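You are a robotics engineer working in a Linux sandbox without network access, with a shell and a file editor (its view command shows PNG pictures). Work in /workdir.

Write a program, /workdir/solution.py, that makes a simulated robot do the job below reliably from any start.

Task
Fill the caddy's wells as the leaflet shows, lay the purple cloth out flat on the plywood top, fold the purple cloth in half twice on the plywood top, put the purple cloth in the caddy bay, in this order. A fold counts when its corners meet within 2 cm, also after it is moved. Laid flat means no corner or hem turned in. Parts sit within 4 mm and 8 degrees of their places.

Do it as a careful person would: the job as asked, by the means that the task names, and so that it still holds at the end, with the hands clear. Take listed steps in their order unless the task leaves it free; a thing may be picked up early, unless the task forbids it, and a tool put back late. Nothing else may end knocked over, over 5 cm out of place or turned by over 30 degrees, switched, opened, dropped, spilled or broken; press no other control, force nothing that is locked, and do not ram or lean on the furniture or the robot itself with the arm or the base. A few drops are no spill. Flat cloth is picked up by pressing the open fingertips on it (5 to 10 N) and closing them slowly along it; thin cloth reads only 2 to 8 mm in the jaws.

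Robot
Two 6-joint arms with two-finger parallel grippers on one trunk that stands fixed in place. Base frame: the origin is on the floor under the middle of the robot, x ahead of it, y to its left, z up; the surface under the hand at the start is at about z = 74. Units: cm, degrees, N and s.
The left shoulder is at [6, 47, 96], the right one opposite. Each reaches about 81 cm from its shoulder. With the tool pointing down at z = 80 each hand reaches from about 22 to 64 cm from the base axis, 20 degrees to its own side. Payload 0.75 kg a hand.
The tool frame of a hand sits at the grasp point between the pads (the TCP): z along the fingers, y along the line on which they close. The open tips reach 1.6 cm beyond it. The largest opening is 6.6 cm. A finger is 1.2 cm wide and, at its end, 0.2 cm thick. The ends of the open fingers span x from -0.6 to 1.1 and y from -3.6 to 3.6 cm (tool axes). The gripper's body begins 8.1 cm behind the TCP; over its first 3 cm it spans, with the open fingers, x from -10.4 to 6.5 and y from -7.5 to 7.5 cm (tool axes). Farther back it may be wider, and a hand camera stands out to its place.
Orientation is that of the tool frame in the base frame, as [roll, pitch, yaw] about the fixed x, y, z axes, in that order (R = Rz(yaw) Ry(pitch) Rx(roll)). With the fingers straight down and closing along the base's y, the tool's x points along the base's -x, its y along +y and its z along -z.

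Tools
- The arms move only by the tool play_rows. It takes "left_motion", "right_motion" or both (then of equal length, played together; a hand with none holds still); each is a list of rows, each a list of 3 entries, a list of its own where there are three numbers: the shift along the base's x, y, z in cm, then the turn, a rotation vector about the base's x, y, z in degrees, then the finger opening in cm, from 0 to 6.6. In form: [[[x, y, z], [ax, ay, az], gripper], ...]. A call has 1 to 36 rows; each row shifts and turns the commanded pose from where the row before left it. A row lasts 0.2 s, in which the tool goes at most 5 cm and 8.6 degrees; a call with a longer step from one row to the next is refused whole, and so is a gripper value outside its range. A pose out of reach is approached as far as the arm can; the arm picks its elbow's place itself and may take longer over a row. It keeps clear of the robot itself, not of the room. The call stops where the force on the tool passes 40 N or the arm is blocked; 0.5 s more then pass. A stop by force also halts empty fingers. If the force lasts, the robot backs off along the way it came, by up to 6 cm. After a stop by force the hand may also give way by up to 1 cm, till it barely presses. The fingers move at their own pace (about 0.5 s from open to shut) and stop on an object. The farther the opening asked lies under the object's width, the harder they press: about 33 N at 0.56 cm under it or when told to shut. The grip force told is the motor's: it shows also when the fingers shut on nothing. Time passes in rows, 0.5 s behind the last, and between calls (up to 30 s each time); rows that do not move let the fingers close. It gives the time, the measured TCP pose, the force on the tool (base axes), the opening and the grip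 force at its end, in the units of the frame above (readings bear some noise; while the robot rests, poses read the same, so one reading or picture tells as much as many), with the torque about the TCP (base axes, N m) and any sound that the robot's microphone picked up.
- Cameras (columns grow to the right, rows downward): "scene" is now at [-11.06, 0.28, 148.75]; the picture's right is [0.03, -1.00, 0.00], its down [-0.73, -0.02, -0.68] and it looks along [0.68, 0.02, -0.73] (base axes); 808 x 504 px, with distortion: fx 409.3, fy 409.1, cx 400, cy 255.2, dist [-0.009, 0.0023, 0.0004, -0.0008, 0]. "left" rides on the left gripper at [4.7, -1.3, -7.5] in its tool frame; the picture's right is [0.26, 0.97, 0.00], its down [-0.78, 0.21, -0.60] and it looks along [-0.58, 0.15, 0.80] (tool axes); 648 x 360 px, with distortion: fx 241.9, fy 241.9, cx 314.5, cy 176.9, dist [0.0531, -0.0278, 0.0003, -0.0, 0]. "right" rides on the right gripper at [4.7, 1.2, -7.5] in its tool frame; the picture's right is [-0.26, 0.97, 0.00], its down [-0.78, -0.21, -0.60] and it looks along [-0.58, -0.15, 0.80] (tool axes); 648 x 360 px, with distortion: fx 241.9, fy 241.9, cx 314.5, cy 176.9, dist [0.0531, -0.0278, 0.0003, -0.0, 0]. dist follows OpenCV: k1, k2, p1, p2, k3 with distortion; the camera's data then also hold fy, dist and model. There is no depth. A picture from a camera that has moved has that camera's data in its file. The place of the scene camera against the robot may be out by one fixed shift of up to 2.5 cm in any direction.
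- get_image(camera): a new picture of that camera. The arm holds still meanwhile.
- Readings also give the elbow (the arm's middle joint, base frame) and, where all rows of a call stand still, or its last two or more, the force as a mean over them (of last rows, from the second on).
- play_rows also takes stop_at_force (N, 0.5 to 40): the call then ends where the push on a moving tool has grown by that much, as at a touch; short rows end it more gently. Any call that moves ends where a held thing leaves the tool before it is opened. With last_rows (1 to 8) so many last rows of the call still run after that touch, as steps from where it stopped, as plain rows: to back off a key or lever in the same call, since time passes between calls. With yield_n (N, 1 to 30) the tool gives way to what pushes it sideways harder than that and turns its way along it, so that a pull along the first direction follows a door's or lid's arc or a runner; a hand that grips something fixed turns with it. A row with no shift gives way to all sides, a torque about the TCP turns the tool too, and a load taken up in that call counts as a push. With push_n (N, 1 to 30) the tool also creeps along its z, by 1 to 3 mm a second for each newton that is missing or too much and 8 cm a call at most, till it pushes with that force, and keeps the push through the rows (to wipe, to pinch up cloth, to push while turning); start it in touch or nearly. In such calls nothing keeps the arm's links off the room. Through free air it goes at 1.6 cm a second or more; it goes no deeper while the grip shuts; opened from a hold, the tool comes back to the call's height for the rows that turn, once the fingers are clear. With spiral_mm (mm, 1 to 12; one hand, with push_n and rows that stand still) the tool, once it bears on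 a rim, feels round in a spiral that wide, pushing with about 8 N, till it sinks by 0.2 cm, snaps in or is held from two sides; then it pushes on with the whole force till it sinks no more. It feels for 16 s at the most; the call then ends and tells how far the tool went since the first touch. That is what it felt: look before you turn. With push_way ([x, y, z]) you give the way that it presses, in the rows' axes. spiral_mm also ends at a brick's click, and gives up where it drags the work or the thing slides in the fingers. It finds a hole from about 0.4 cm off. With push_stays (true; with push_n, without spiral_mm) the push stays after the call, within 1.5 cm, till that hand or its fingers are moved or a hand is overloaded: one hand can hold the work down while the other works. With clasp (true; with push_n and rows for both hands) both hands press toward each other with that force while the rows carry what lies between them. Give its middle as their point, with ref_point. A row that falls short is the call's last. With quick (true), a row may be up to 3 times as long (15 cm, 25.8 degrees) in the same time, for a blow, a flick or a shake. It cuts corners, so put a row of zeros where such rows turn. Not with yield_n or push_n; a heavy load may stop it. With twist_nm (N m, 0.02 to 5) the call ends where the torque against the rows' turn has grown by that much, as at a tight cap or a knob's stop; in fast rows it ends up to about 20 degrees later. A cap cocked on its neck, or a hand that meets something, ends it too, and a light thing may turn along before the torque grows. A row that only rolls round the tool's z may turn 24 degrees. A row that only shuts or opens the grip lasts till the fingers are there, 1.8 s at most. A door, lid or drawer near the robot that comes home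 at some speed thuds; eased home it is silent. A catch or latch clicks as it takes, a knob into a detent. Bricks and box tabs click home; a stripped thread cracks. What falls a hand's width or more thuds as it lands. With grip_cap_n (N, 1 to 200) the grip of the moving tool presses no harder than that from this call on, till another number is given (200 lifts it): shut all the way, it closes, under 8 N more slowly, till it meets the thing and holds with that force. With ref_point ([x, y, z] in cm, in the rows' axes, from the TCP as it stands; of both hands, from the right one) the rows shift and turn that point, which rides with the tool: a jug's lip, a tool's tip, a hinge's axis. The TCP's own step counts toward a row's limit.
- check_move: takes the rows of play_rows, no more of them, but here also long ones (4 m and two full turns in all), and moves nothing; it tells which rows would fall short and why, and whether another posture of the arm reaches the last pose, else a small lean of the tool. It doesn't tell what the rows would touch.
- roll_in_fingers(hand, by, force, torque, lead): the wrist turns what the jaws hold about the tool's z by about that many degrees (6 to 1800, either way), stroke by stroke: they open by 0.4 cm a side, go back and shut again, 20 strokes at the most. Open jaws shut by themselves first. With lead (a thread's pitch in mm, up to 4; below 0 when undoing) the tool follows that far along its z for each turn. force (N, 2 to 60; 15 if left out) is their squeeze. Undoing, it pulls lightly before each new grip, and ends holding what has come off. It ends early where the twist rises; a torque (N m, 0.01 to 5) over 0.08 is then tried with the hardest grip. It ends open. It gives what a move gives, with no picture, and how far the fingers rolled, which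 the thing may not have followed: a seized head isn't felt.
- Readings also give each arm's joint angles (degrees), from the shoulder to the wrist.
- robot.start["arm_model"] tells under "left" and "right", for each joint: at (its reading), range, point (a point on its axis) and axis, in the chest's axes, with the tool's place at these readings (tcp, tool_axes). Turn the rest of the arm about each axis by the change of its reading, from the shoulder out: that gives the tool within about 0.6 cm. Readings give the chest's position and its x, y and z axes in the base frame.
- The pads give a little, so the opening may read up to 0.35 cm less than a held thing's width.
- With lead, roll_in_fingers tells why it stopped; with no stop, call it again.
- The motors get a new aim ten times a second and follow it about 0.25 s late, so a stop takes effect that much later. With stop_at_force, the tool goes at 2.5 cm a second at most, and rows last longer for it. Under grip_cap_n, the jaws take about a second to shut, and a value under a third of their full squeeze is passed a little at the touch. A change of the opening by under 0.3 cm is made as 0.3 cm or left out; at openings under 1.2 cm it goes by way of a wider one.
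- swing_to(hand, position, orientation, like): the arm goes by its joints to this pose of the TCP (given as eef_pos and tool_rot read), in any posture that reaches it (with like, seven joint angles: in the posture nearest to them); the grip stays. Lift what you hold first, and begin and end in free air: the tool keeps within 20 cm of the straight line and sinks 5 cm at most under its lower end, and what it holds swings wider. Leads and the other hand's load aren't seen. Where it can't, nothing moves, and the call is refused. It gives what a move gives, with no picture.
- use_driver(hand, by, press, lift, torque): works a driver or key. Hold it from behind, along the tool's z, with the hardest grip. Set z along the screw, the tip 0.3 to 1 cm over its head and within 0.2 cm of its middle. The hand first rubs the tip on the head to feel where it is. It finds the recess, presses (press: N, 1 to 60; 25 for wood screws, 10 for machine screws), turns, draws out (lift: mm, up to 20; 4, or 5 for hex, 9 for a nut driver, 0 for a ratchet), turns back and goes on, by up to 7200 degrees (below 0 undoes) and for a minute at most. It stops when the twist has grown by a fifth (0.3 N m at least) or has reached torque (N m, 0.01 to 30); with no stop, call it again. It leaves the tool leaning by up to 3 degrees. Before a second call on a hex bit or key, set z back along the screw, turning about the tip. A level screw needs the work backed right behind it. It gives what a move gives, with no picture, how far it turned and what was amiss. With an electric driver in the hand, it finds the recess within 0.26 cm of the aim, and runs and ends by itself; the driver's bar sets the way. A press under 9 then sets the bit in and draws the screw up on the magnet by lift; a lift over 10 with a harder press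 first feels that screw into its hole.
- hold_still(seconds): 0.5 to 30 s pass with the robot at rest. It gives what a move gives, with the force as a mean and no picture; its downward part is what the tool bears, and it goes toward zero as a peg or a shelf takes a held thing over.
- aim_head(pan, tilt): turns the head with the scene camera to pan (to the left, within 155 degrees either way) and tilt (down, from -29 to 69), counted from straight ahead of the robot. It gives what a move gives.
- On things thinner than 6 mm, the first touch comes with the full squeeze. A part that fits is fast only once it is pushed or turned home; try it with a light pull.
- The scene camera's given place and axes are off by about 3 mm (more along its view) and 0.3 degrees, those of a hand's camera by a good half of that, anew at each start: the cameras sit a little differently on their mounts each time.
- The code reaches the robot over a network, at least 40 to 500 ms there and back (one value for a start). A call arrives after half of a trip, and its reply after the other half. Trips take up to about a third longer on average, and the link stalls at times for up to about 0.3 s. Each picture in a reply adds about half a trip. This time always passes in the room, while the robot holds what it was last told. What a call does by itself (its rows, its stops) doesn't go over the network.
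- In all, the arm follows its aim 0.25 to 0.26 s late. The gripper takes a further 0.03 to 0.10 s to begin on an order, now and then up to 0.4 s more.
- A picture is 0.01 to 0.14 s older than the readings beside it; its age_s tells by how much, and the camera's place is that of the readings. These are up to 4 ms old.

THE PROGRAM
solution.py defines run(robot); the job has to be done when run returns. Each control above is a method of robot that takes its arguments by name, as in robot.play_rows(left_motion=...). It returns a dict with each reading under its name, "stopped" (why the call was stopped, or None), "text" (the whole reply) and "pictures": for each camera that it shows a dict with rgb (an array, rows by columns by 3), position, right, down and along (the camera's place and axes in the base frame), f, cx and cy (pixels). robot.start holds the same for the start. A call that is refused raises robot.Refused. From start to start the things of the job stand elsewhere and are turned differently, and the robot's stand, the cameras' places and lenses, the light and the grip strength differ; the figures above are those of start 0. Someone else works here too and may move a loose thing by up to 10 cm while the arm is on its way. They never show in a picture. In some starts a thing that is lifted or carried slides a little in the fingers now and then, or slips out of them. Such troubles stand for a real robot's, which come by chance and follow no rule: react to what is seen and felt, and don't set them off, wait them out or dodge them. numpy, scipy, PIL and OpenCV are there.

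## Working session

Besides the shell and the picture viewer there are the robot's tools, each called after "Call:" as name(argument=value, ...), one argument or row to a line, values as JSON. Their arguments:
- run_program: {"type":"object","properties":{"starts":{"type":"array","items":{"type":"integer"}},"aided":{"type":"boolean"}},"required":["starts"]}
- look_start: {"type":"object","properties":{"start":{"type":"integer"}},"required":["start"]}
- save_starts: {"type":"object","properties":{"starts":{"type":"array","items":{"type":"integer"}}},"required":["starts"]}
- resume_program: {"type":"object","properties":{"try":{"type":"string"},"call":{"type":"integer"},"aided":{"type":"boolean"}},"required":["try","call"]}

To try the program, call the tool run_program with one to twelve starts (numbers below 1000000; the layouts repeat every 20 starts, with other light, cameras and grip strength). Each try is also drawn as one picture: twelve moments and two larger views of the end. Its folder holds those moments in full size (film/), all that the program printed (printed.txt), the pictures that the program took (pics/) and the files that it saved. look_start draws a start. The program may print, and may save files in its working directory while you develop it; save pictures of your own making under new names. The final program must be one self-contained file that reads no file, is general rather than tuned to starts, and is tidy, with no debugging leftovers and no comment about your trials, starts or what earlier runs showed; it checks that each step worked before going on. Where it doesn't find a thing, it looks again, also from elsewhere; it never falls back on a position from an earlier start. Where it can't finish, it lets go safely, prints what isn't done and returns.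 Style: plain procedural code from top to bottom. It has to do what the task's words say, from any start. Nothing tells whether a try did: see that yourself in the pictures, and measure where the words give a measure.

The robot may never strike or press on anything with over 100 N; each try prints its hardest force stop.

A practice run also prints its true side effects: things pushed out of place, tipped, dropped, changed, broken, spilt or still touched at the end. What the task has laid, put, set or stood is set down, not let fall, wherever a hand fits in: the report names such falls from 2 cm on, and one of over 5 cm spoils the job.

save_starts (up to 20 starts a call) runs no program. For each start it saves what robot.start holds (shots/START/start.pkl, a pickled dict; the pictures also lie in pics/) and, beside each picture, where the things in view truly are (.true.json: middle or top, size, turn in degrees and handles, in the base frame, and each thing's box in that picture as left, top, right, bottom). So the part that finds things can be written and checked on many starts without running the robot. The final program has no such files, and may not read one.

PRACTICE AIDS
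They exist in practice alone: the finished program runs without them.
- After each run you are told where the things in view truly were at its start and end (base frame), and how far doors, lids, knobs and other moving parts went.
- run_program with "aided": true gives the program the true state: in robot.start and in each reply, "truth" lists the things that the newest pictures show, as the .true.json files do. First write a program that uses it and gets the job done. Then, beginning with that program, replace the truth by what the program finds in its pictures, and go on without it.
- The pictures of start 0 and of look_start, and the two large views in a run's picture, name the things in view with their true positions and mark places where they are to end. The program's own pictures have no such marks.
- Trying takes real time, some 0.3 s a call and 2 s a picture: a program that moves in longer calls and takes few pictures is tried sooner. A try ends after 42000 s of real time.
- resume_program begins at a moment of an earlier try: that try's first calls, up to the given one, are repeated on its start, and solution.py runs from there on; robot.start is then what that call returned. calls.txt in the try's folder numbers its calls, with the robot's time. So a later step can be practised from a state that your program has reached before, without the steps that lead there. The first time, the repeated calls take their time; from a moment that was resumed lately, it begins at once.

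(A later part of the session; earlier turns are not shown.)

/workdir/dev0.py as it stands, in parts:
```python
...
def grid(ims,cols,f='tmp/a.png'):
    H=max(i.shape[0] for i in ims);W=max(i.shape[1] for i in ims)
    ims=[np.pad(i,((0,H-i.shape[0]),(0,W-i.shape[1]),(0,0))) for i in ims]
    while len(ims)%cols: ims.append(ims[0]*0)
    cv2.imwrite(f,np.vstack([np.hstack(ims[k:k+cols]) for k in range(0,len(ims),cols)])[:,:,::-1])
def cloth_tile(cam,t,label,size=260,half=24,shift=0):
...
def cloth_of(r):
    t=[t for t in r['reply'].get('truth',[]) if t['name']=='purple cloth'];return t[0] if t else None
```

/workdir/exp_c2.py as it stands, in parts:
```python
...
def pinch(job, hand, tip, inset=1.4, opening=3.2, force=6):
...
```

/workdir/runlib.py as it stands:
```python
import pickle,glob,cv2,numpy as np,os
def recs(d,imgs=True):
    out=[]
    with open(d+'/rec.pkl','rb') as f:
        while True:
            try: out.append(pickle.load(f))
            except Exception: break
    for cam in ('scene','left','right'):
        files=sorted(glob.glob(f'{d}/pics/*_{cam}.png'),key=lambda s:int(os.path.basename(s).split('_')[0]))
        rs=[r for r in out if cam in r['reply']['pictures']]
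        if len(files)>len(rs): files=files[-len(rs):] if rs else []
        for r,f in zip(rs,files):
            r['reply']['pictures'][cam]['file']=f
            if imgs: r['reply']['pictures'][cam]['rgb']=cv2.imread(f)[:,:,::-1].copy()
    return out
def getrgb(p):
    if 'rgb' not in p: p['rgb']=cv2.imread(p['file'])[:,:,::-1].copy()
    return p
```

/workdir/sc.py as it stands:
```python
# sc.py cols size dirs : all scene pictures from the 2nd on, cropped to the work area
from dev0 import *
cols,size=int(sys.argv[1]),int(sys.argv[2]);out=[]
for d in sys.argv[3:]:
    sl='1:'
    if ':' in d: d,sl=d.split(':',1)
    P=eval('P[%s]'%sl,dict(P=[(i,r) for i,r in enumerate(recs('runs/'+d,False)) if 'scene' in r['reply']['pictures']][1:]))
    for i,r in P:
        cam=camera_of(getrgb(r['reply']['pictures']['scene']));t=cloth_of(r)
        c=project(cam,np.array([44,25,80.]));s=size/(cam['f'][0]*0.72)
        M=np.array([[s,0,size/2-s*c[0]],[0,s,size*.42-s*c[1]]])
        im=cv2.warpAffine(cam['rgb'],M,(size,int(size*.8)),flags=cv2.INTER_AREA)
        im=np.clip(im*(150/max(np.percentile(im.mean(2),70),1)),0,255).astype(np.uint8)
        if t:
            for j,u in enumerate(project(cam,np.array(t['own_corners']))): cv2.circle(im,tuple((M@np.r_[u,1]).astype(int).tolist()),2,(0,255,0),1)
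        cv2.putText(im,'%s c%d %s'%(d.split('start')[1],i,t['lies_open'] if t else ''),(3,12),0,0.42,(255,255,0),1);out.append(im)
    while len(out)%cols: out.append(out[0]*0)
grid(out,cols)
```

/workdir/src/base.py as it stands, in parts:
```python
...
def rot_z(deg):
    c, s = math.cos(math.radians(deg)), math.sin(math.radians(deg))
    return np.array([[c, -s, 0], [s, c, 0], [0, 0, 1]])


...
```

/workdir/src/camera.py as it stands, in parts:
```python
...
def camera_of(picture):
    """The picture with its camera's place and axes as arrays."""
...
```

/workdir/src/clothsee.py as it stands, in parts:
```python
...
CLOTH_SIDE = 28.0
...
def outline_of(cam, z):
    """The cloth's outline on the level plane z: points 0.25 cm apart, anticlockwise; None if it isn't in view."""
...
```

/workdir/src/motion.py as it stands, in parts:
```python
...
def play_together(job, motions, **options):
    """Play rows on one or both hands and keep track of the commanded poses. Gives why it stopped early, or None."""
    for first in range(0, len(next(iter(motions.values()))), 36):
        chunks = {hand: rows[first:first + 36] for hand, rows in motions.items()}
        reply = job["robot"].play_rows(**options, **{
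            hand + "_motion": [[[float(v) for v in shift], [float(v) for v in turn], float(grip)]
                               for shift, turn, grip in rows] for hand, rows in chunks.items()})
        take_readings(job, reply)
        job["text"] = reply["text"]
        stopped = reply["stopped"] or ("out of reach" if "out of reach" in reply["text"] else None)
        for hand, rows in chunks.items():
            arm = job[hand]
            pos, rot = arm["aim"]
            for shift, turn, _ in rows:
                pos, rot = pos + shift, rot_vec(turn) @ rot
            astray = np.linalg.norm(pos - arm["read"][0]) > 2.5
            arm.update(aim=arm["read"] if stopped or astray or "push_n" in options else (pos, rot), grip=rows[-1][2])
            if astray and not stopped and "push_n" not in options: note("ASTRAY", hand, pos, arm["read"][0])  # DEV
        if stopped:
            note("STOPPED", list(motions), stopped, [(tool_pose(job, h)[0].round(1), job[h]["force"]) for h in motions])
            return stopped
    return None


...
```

View /workdir/tmp/a.png

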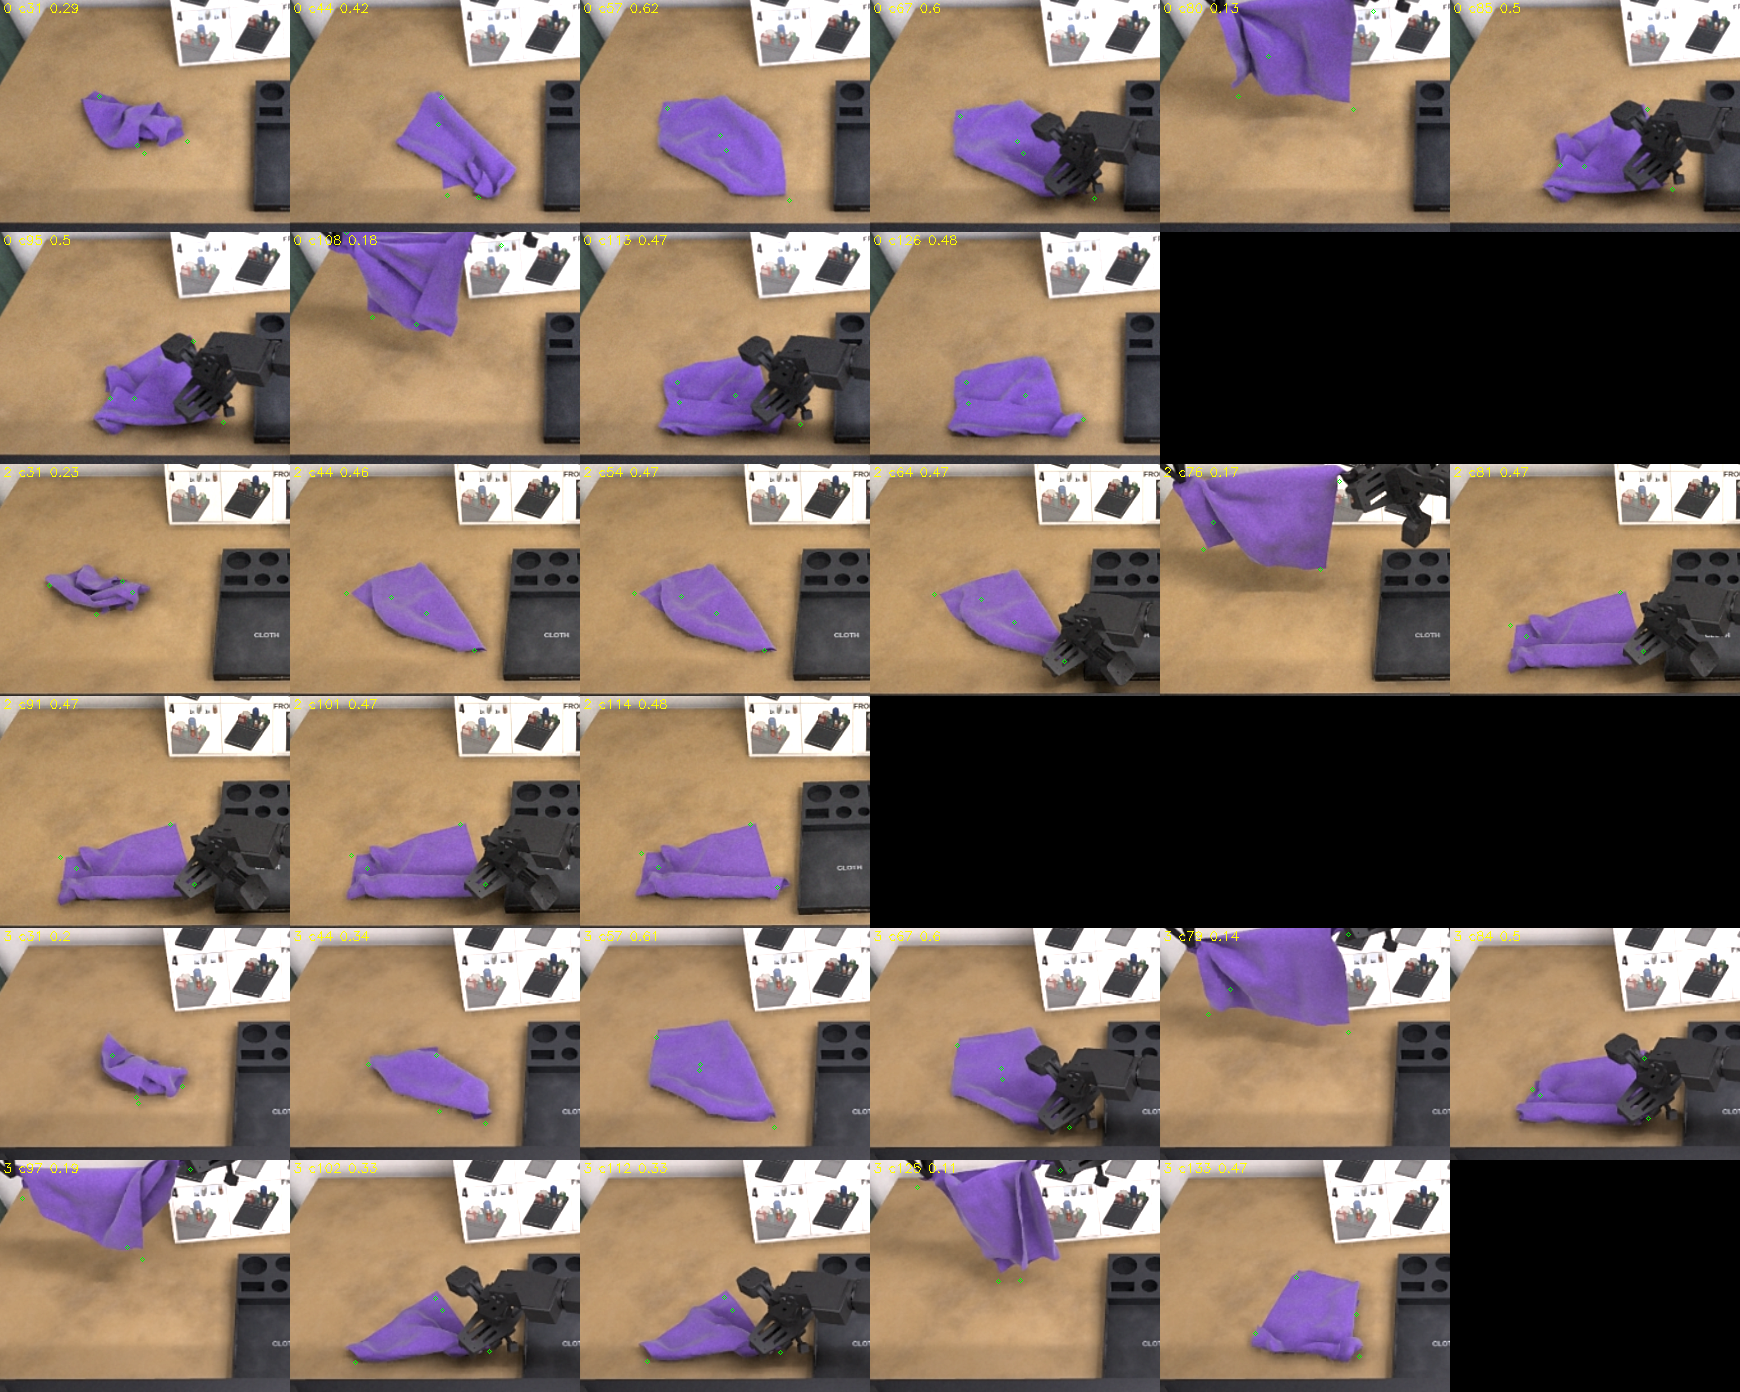

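```bash
cd /workdir && python3 - <<'E'
from dev0 import *
R=recs('runs/007_start2',False)
for i in range(66,82):
    r=R[i];p=r['reply'];t=cloth_of(r)
    if 'left_eef_pos' in p:
        m=r['args'].get('left_motion');m2=r['args'].get('right_motion')
        print(i,len(m or m2),np.sum([x[0] for x in m2],0) if m2 else '',p['left_eef_pos'],p['right_eef_pos'],p['right_joint angles'],p['t'],round(r['real']),[l for l in p['text'].split('\n') if ':' not in l[:24] and 'allow' not in l])
    elif t: print(i,t['own_corners'])
E
grep -h -E "pinch|kite|length|closer|STOP" runs/007_start{1,2,3,6,8}/log.txt | cut -c1-200 | sed 's/\[\[.*\]\] sides/sides/; s/pressed \[.*\] op/op/' | cut -d' ' -f4-
```

```text
66 [[44.6, 34.1, 74.1], [45.9, 45.3, 74.2], [38.3, 25.3, 74.1], [28.4, 13.3, 75.1]]
67 2  [51.78, 29.05, 80.07] [28.6, 12.24, 75.57] [68.9, 64.1, 0.0, 43.2, 0.9, 57.7, -159.5] 122.9 896 []
68 2  [52.24, 28.91, 75.95] [28.6, 12.24, 75.57] [68.9, 64.1, 0.0, 43.2, 0.9, 57.7, -159.5] 124.1 919 []
69 2  [52.25, 28.92, 75.94] [28.61, 12.24, 75.57] [68.9, 64.1, 0.0, 43.1, 0.9, 57.7, -159.5] 125.5 945 []
70 5  [52.26, 28.77, 75.95] [28.61, 12.25, 75.56] [68.9, 64.1, 0.0, 43.0, 0.9, 57.8, -159.4] 132.7 1084 []
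71 2  [51.79, 29.09, 76.74] [28.61, 12.25, 75.55] [68.9, 64.2, 0.0, 43.0, 1.0, 57.8, -159.4] 134.5 1116 []
72 4 [ 1.77  0.1  14.43] [50.6, 28.18, 89.32] [29.88, 12.31, 87.66] [67.6, 56.0, 0.0, 36.0, 1.5, 71.2, -161.0] 136.2 1143 []
73 21 [15.77 -0.41 18.53] [45.83, 40.77, 106.73] [45.99, 12.53, 105.8] [55.9, 38.8, 0.0, 54.8, 1.7, 19.8, -172.7] 141.4 1225 []
74 5  [45.97, 41.96, 106.91] [46.01, 12.51, 105.92] [55.9, 38.8, 0.0, 54.8, 1.7, 19.8, -172.7] 143.2 1248 []
75 5  [45.97, 42.34, 107.04] [45.99, 12.53, 106.02] [55.9, 38.7, 0.0, 54.7, 1.7, 19.8, -172.7] 145.1 1272 []
76 [[45.6, 39.0, 97.0], [43.5, 42.3, 91.8], [44.4, 20.7, 84.8], [45.8, 13.8, 106.4]]
77 18 [-16.76   0.2  -30.34] [28.7, 41.65, 78.1] [29.31, 12.08, 78.5] [68.2, 59.5, 0.0, 46.9, 1.0, 56.6, -159.8] 150.0 1345 []
78 1  [28.61, 41.69, 77.99] [29.32, 12.06, 78.44] [68.2, 59.5, 0.0, 47.0, 1.0, 56.4, -159.8] 151.2 1362 []
79 3  [26.34, 42.72, 87.12] [29.31, 12.04, 78.39] [68.2, 59.6, 0.0, 47.0, 1.0, 56.4, -159.8] 152.7 1383 []
80 18  [31.92, 52.48, 104.36] [29.27, 11.98, 78.27] [68.2, 59.6, 0.0, 47.1, 1.0, 56.4, -159.7] 157.1 1441 []
81 [[33.9, 38.5, 75.4], [37.5, 43.5, 74.1], [46.8, 20.8, 74.1], [29.1, 13.0, 77.8]]
closer left [-2.01, -1.54] 101.49 -13.3
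pinch left [51.26, 36.81] opening 0.17 0.17 dt 9.0 to corner 5.47
kite open 0.4 top 77.1 sides [24.3, 10.4, 22.6, 6.3]
length 32.89
closer left [0.38, 0.32] 92.97 -2.07
pinch left [48.85, 35.26] opening 0.0 0.0 dt 9.1 to corner 0.48
kite open 0.4 top 77.0 sides [24.2, 10.6, 23.0, 6.2]
length 33.05
closer right [-0.4, 1.25] 87.14 -28.97
pinch right [35.53, 8.44] opening 0.32 0.32 dt 3.8 to corner 5.37
closer left [0.36, -0.07] 91.26 -1.44
pinch left [51.64, 25.15] opening 0.21 0.21 dt 4.3 to corner 0.48
closer left [-0.74, -0.9] 110.45 -10.31
pinch left [47.42, 29.07] opening 0.0 0.0 dt 3.7 to corner 2.98
closer left [-0.33, -0.64] 124.9 3.93
STOPPED ['left'] stopped in row 3 (left hand): the held thing left the tool; the commanded pose is now the measured one [(array([45.2, 30.1, 75.8]), array([-0.8,  1.2,  2.9]))]
pinch left [45.05, 30.78] opening 0.66 0.17 dt 3.6 to corner 3.28
closer left [-0.05, -0.3] 114.6 -5.08
pinch left [39.75, 26.52] opening 0.17 0.17 dt 4.1 to corner 8.52
STOPPED ['left', 'right'] stopped in row 21 (right hand): the arm was blocked; the commanded pose is now the measured one [(array([34.4, 26.4, 78.5]), array([-4. ,  3.6,  0. ])), (array
STOPPED ['right'] out of reach [(array([39.9,  6.5, 89.5]), array([2.9, 5. , 0.6]))]
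STOPPED ['right'] out of reach [(array([39.8,  6.3, 89.4]), array([ -6.1, -11.4,  -6.7]))]
closer left [-2.36, -0.71] 95.86 15.47
pinch left [48.48, 48.88] opening 1.0 0.24 dt 4.6 to corner 2.96
kite open 0.46 top 77.6 sides [25.6, 10.8, 20.5, 15.7]
length 35.84
closer left [-0.25, 0.48] 98.36 4.54
pinch left [46.3, 45.15] opening 0.0 0.0 dt 5.3 to corner 0.36
kite open 0.47 top 77.7 sides [25.7, 11.3, 21.1, 15.7]
length 35.89
closer right [-0.19, 0.39] 46.86 -5.15
pinch right [31.69, 15.32] opening 0.24 0.24 dt 5.1 to corner 0.39
closer left [0.11, -0.03] 113.08 -1.55
pinch left [51.66, 27.99] opening 0.8 0.24 dt 10.4 to corner 9.85
closer left [-2.74, 3.33] 90.72 30.94
pinch left [36.47, 41.56] opening 0.0 0.0 dt 4.4 to corner 0.19
closer left [-2.56, 2.72] 91.24 26.36
pinch left [36.53, 41.49] opening 0.0 0.0 dt 4.9 to corner 0.67
closer left [-2.32, 3.36] 92.35 27.04
pinch left [37.07, 41.57] opening 0.0 0.0 dt 5.1 to corner 0.48
closer left [-2.37, -1.36] 91.87 -6.22
pinch left [48.05, 34.9] opening 0.21 0.21 dt 4.2 to corner 2.43
kite open 0.34 top 77.4 sides [22.0, 15.6, 22.3, 10.4]
length 31.58
closer left [0.7, 0.79] 95.96 -8.61
pinch left [45.18, 40.92] opening 0.16 0.16 dt 5.1 to corner 0.8
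kite open 0.61 top 76.9 sides [15.4, 24.4, 23.4, 16.3]
length 38.66
closer right [0.07, 0.21] 95.42 6.03
pinch right [30.85, 15.08] opening 0.2 0.2 dt 4.5 to corner 0.72
closer left [-0.49, -0.61] 122.23 -6.7
pinch left [53.12, 24.41] opening 0.62 0.21 dt 9.4 to corner 10.86
closer left [-1.06, 0.85] 131.22 8.72
pinch left [40.91, 36.52] opening 0.21 0.21 dt 3.8 to corner 3.17
closer left [0.38, 0.07] 92.13 -1.26
pinch left [43.99, 26.45] opening 0.0 0.0 dt 8.9 to corner 0.25
closer left [0.55, -0.17] 89.3 -4.4
pinch left [44.18, 26.42] opening 0.23 0.22 dt 4.3 to corner 0.12
closer left [-2.41, -0.33] 104.28 22.5
pinch left [46.46, 22.46] opening 0.24 0.26 dt 8.9 to corner 3.54
kite open 0.39 top 77.4 sides [24.0, 10.4, 23.4, 15.0]
length 35.66
closer left [-1.48, -0.43] 73.67 13.53
STOPPED ['left'] stopped in row 2 (left hand): the held thing left the tool; the commanded pose is now the measured one [(array([40.5, 32.2, 75.6]), array([ 2.7, -1.9, -0.5]))]
pinch left [40.96, 32.87] opening 1.41 0.16 dt 3.9 to corner 1.27
kite open 0.52 top 78.3 sides [22.7, 18.5, 17.9, 21.4]
length 38.62
closer right [0.65, -0.48] 71.12 28.7
pinch right [30.39, 2.81] opening 0.23 0.21 dt 4.3 to corner 0.8
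closer left [0.15, 0.01] 141.4 -1.29
pinch left [36.87, 24.1] opening 0.65 0.23 dt 9.4 to corner 10.83
closer left [0.16, 0.15] 95.96 17.98
pinch left [51.31, 11.14] opening 0.16 0.16 dt 3.9 to corner 1.34
STOPPED ['left', 'right'] stopped in row 34 (left hand): the held thing left the tool; the commanded pose is now the measured one [(array([42.9, 24.6, 90.3]), array([-1.7,  1.2, -0.7])),
STOPPED ['left'] out of reach [(array([48.6,  5. , 88.7]), array([-9.4, 13. ,  3.9]))]
closer left [-0.03, -0.53] 89.3 -3.34
STOPPED ['left'] out of reach [(array([48.6,  5. , 88.7]), array([-0.2,  3.2,  5.1]))]
STOPPED ['left'] out of reach [(array([48.6,  4.9, 88.7]), array([-5.1,  7.6,  5.4]))]
pinch left [52.34, -5.65] opening 0.0 0.0 dt 3.9 to corner 0.42
STOPPED ['left'] out of reach [(array([48.9,  5. , 89.2]), array([ 6.3, -1.7, -1.9]))]
STOPPED ['left'] out of reach [(array([48.2,  4.4, 89.5]), array([-6.1, 13.3,  5.8]))]
closer left [-0.11, -0.52] 90.73 -5.2
STOPPED ['left'] out of reach [(array([48.4,  4.3, 89.4]), array([-7.6, 13.1,  4.9]))]
STOPPED ['left'] out of reach [(array([49.8,  2.8, 87.7]), array([-5.3, 15.3, 12.9]))]
STOPPED ['left'] out of reach [(array([49.8,  2.8, 87.6]), array([2.3, 7.3, 7.1]))]
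pinch left [52.44, -5.51] opening 0.0 0.0 dt 3.6 to corner 0.29
STOPPED ['left'] out of reach [(array([49.8,  2.9, 87.6]), array([2.1, 7. , 6.2]))]
closer left [0.47, -0.41] 103.51 -27.79
pinch left [48.79, 38.38] opening 0.36 0.29 dt 9.8 to corner 1.44
kite open 0.42 top 77.9 sides [19.0, 14.6, 17.9, 16.4]
length 34.83
closer left [-1.8, -0.97] 90.37 15.64
pinch left [42.75, 42.29] opening 1.01 0.32 dt 4.9 to corner 3.2
kite open 0.42 top 77.7 sides [15.5, 16.1, 25.6, 13.0]
length 32.34
closer right [0.04, 0.28] 78.45 4.25
pinch right [31.01, 15.64] opening 0.29 0.29 dt 9.4 to corner 1.81
closer left [-0.05, -0.11] 92.18 1.47
pinch left [37.82, 35.46] opening 0.22 0.22 dt 5.0 to corner 0.71
STOPPED ['left', 'right'] stopped in row 10 (left hand): the arm was blocked; the commanded pose is now the measured one [(array([ 51.4,  26.9, 106.8]), array([ 19.1, -12.6,   6.3])), (a
```

```bash
cd /workdir && python3 sc.py 6 290 007_start{1,6,8}
```

```text
(no output)
```

View /workdir/tmp/a.png

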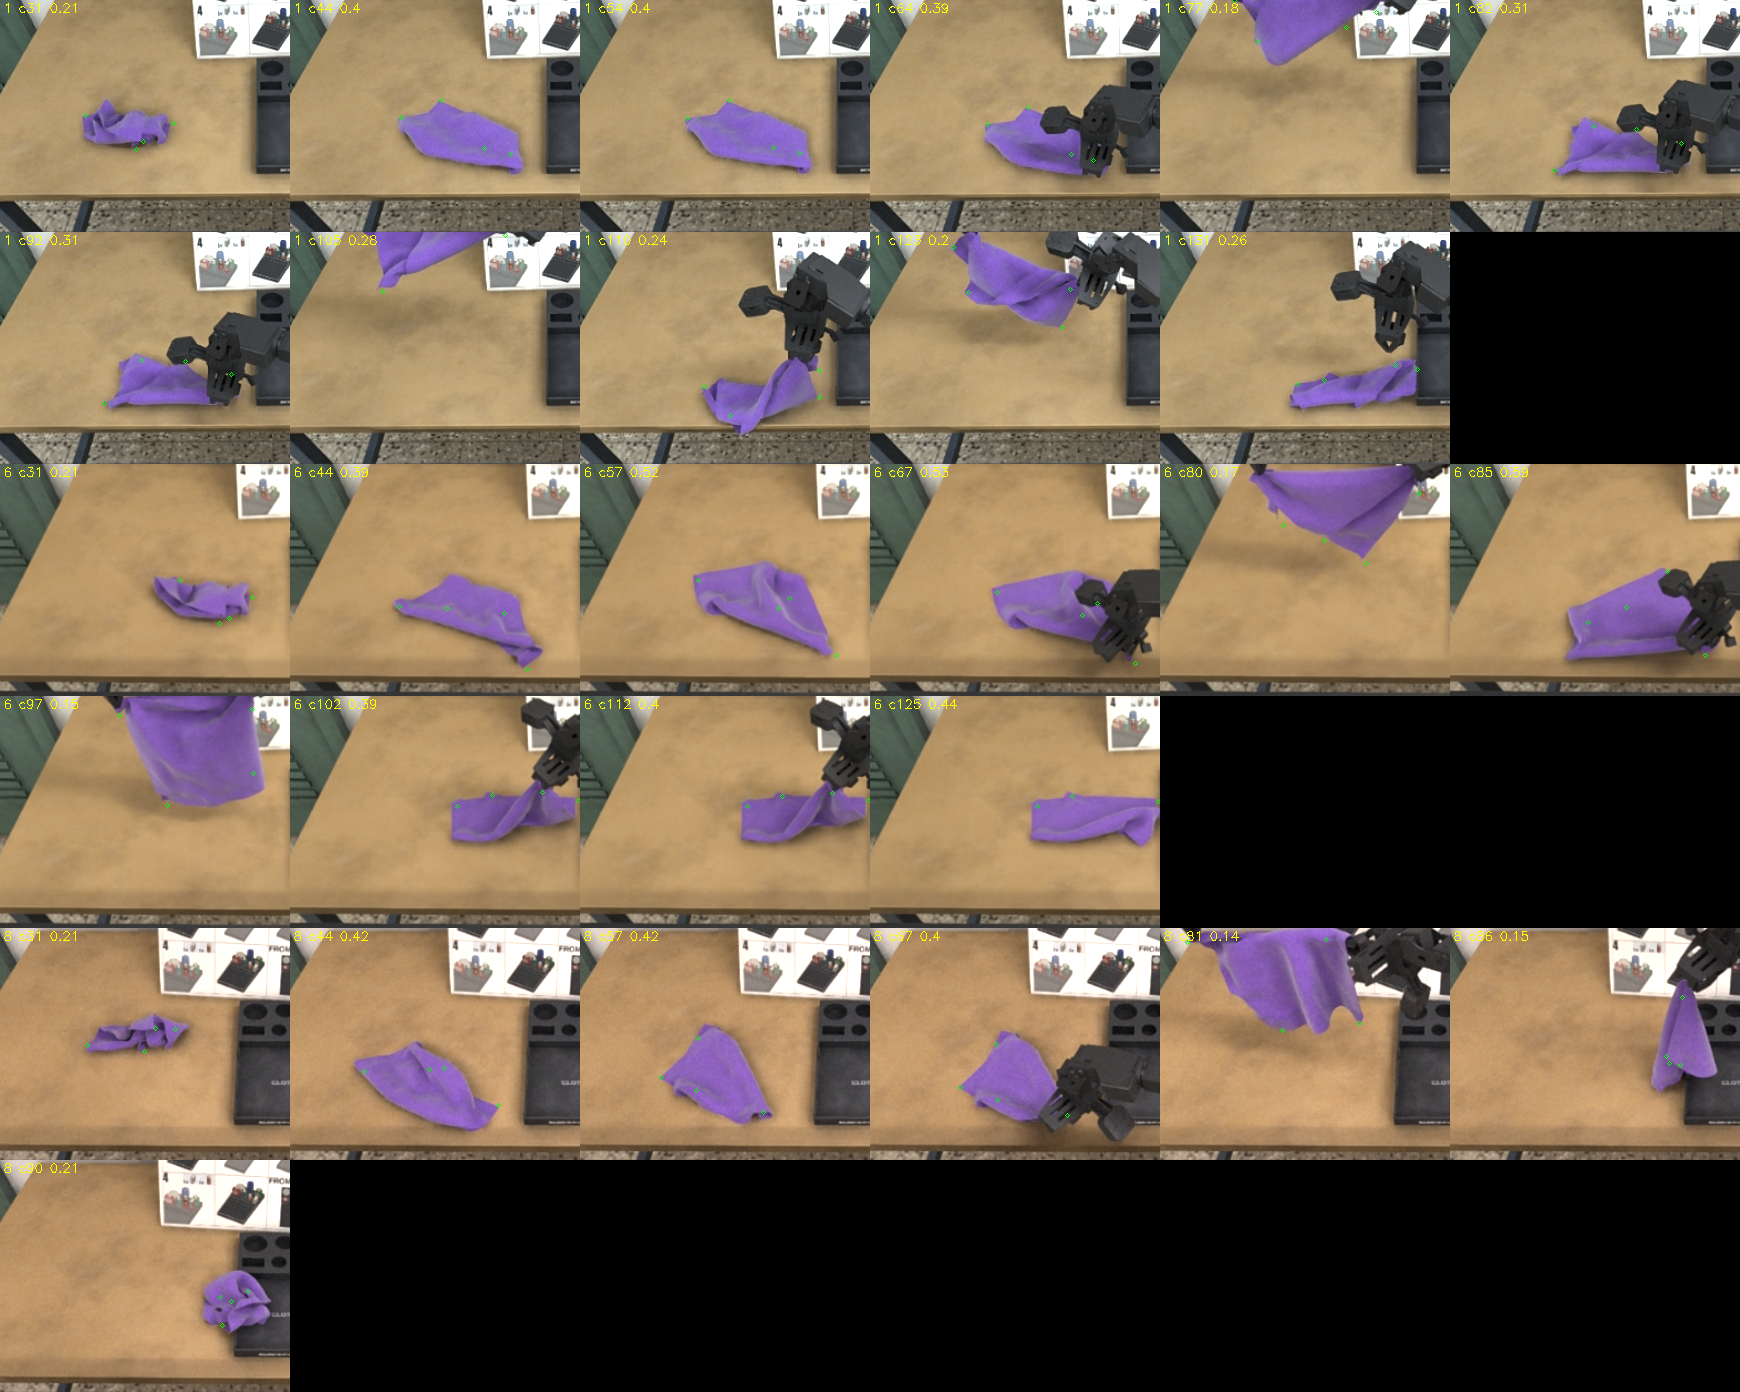

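```bash
cd /workdir
python3 - <<'E'
s=open('src/motion.py').read()
s=s.replace("arm[\"read\"][0]) > 2.5","arm[\"read\"][0]) > 6.0")
open('src/motion.py','w').write(s)
E
cat >> src/clothsee.py <<'E'


def turned(points, deg):
    return np.asarray(points, float) @ rot_z(deg)[:2, :2].T


def box_corners(middle, yaw, size):
    return middle + turned(np.array([[1, 1], [-1, 1], [-1, -1], [1, -1]]) * np.asarray(size) / 2, yaw)


def fit_square(outline):
    """Where the cloth would lie with its flaps opened: middle, yaw, and the length of outline that runs on its hems."""
    tangent = np.roll(outline, -4, 0) - np.roll(outline, 4, 0)
    tangent /= np.maximum(np.linalg.norm(tangent, axis=1, keepdims=True), 1e-6)
    half = CLOTH_SIDE / 2
    best = (-np.inf,)
    for yaw in np.arange(-45, 45, 1.0):
        points, along = turned(outline, -yaw), np.abs(turned(tangent, -yaw))
        score, middle = 0.0, []
        for axis in (0, 1):
            low, high = points[:, axis].min(), points[:, axis].max()
            shifts = np.r_[low + half + np.arange(0, 1.6, 0.25), high - half - np.arange(0, 1.6, 0.25), (low + high) / 2]
            beyond = np.abs(points[:, axis] - shifts[:, None]) - half
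            merit = 0.25 * np.sum(np.exp(-(beyond / 0.7) ** 2) * (along[:, axis] < 0.3) - np.clip(beyond - 0.8, 0, 3), 1)
            score += merit.max()
            middle.append(shifts[np.argmax(merit)])
        best = max(best, (score, yaw, *middle))
    return turned(best[2:], best[1]), best[1], best[0]


def gaps_of(outline, middle, yaw):
    """The parts of the square that the cloth doesn't cover, deepest first: depth, the deepest point and the fold's middle."""
    cell = 0.2
    count = int(CLOTH_SIDE / cell)
    covered = np.zeros((count, count), np.uint8)
    cv2.fillPoly(covered, [(turned(outline - middle, -yaw)[:, ::-1] / cell + count / 2 - 0.5).round().astype(np.int32)], 1)
    depth = cv2.distanceTransform(1 - covered, cv2.DIST_L2, 5) * cell
    labels, found = ndimage.label(depth > 0.9)
    gaps = []
    for label in range(1, found + 1):
        cells = np.argwhere(labels == label)
        depths = depth[labels == label]
        points = middle + turned((cells + 0.5 - count / 2) * cell, yaw)
        gaps.append({"depth": float(depths.max()), "far": points[np.argmax(depths)], "area": len(cells) * cell ** 2,
                     "middle": np.average(points, 0, depths)})
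    return sorted(gaps, key=lambda gap: -gap["depth"])
E
cat >> dev0.py <<'E'
def square_tile(cam,t,label,size=260,half=26):
    o=outline_of(cam,74.3)
    im=cloth_tile(cam,t,label,size,half)
    if o is None: return im
    c=(o.max(0)+o.min(0))/2;cell=2*half/size
    px=lambda p:tuple(int(round(v)) for v in (size-1-(p[1]-c[1]+half)/cell,size-1-(p[0]-c[0]+half)/cell))
    m,yaw,sc=fit_square(o)
    cv2.polylines(im,[np.array([px(p) for p in box_corners(m,yaw,(28,28))])],True,(0,255,255),1)
    G=gaps_of(o,m,yaw)
    cv2.putText(im,'%.0f %s'%(sc,[round(g['depth'],1) for g in G[:4]]),(3,size-5),0,.42,(0,0,0),1)
    return im
E
python3 - <<'E'
from dev0 import *
out=[]
for s,ks in (('007_start0',(2,3)),('007_start1',(2,)),('007_start2',(2,)),('007_start3',(2,3)),('007_start6',(2,3)),('007_start8',(2,3)),('006_start2',(-2,-1)),('006_start1',(-1,)),('006_start4',(-1,)),('006_start3',(-3,)),('006_start10',(-1,)),('006_start8',(-5,)),('006_start0',(-5,))):
    P=[r for r in recs(f'runs/{s}',False) if 'scene' in r['reply']['pictures']]
    for k in ks: out.append(square_tile(camera_of(getrgb(P[k]['reply']['pictures']['scene'])),cloth_of(P[k]),s[-2:],240))
grid(out,6)
E
```

```text
(no output)
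```

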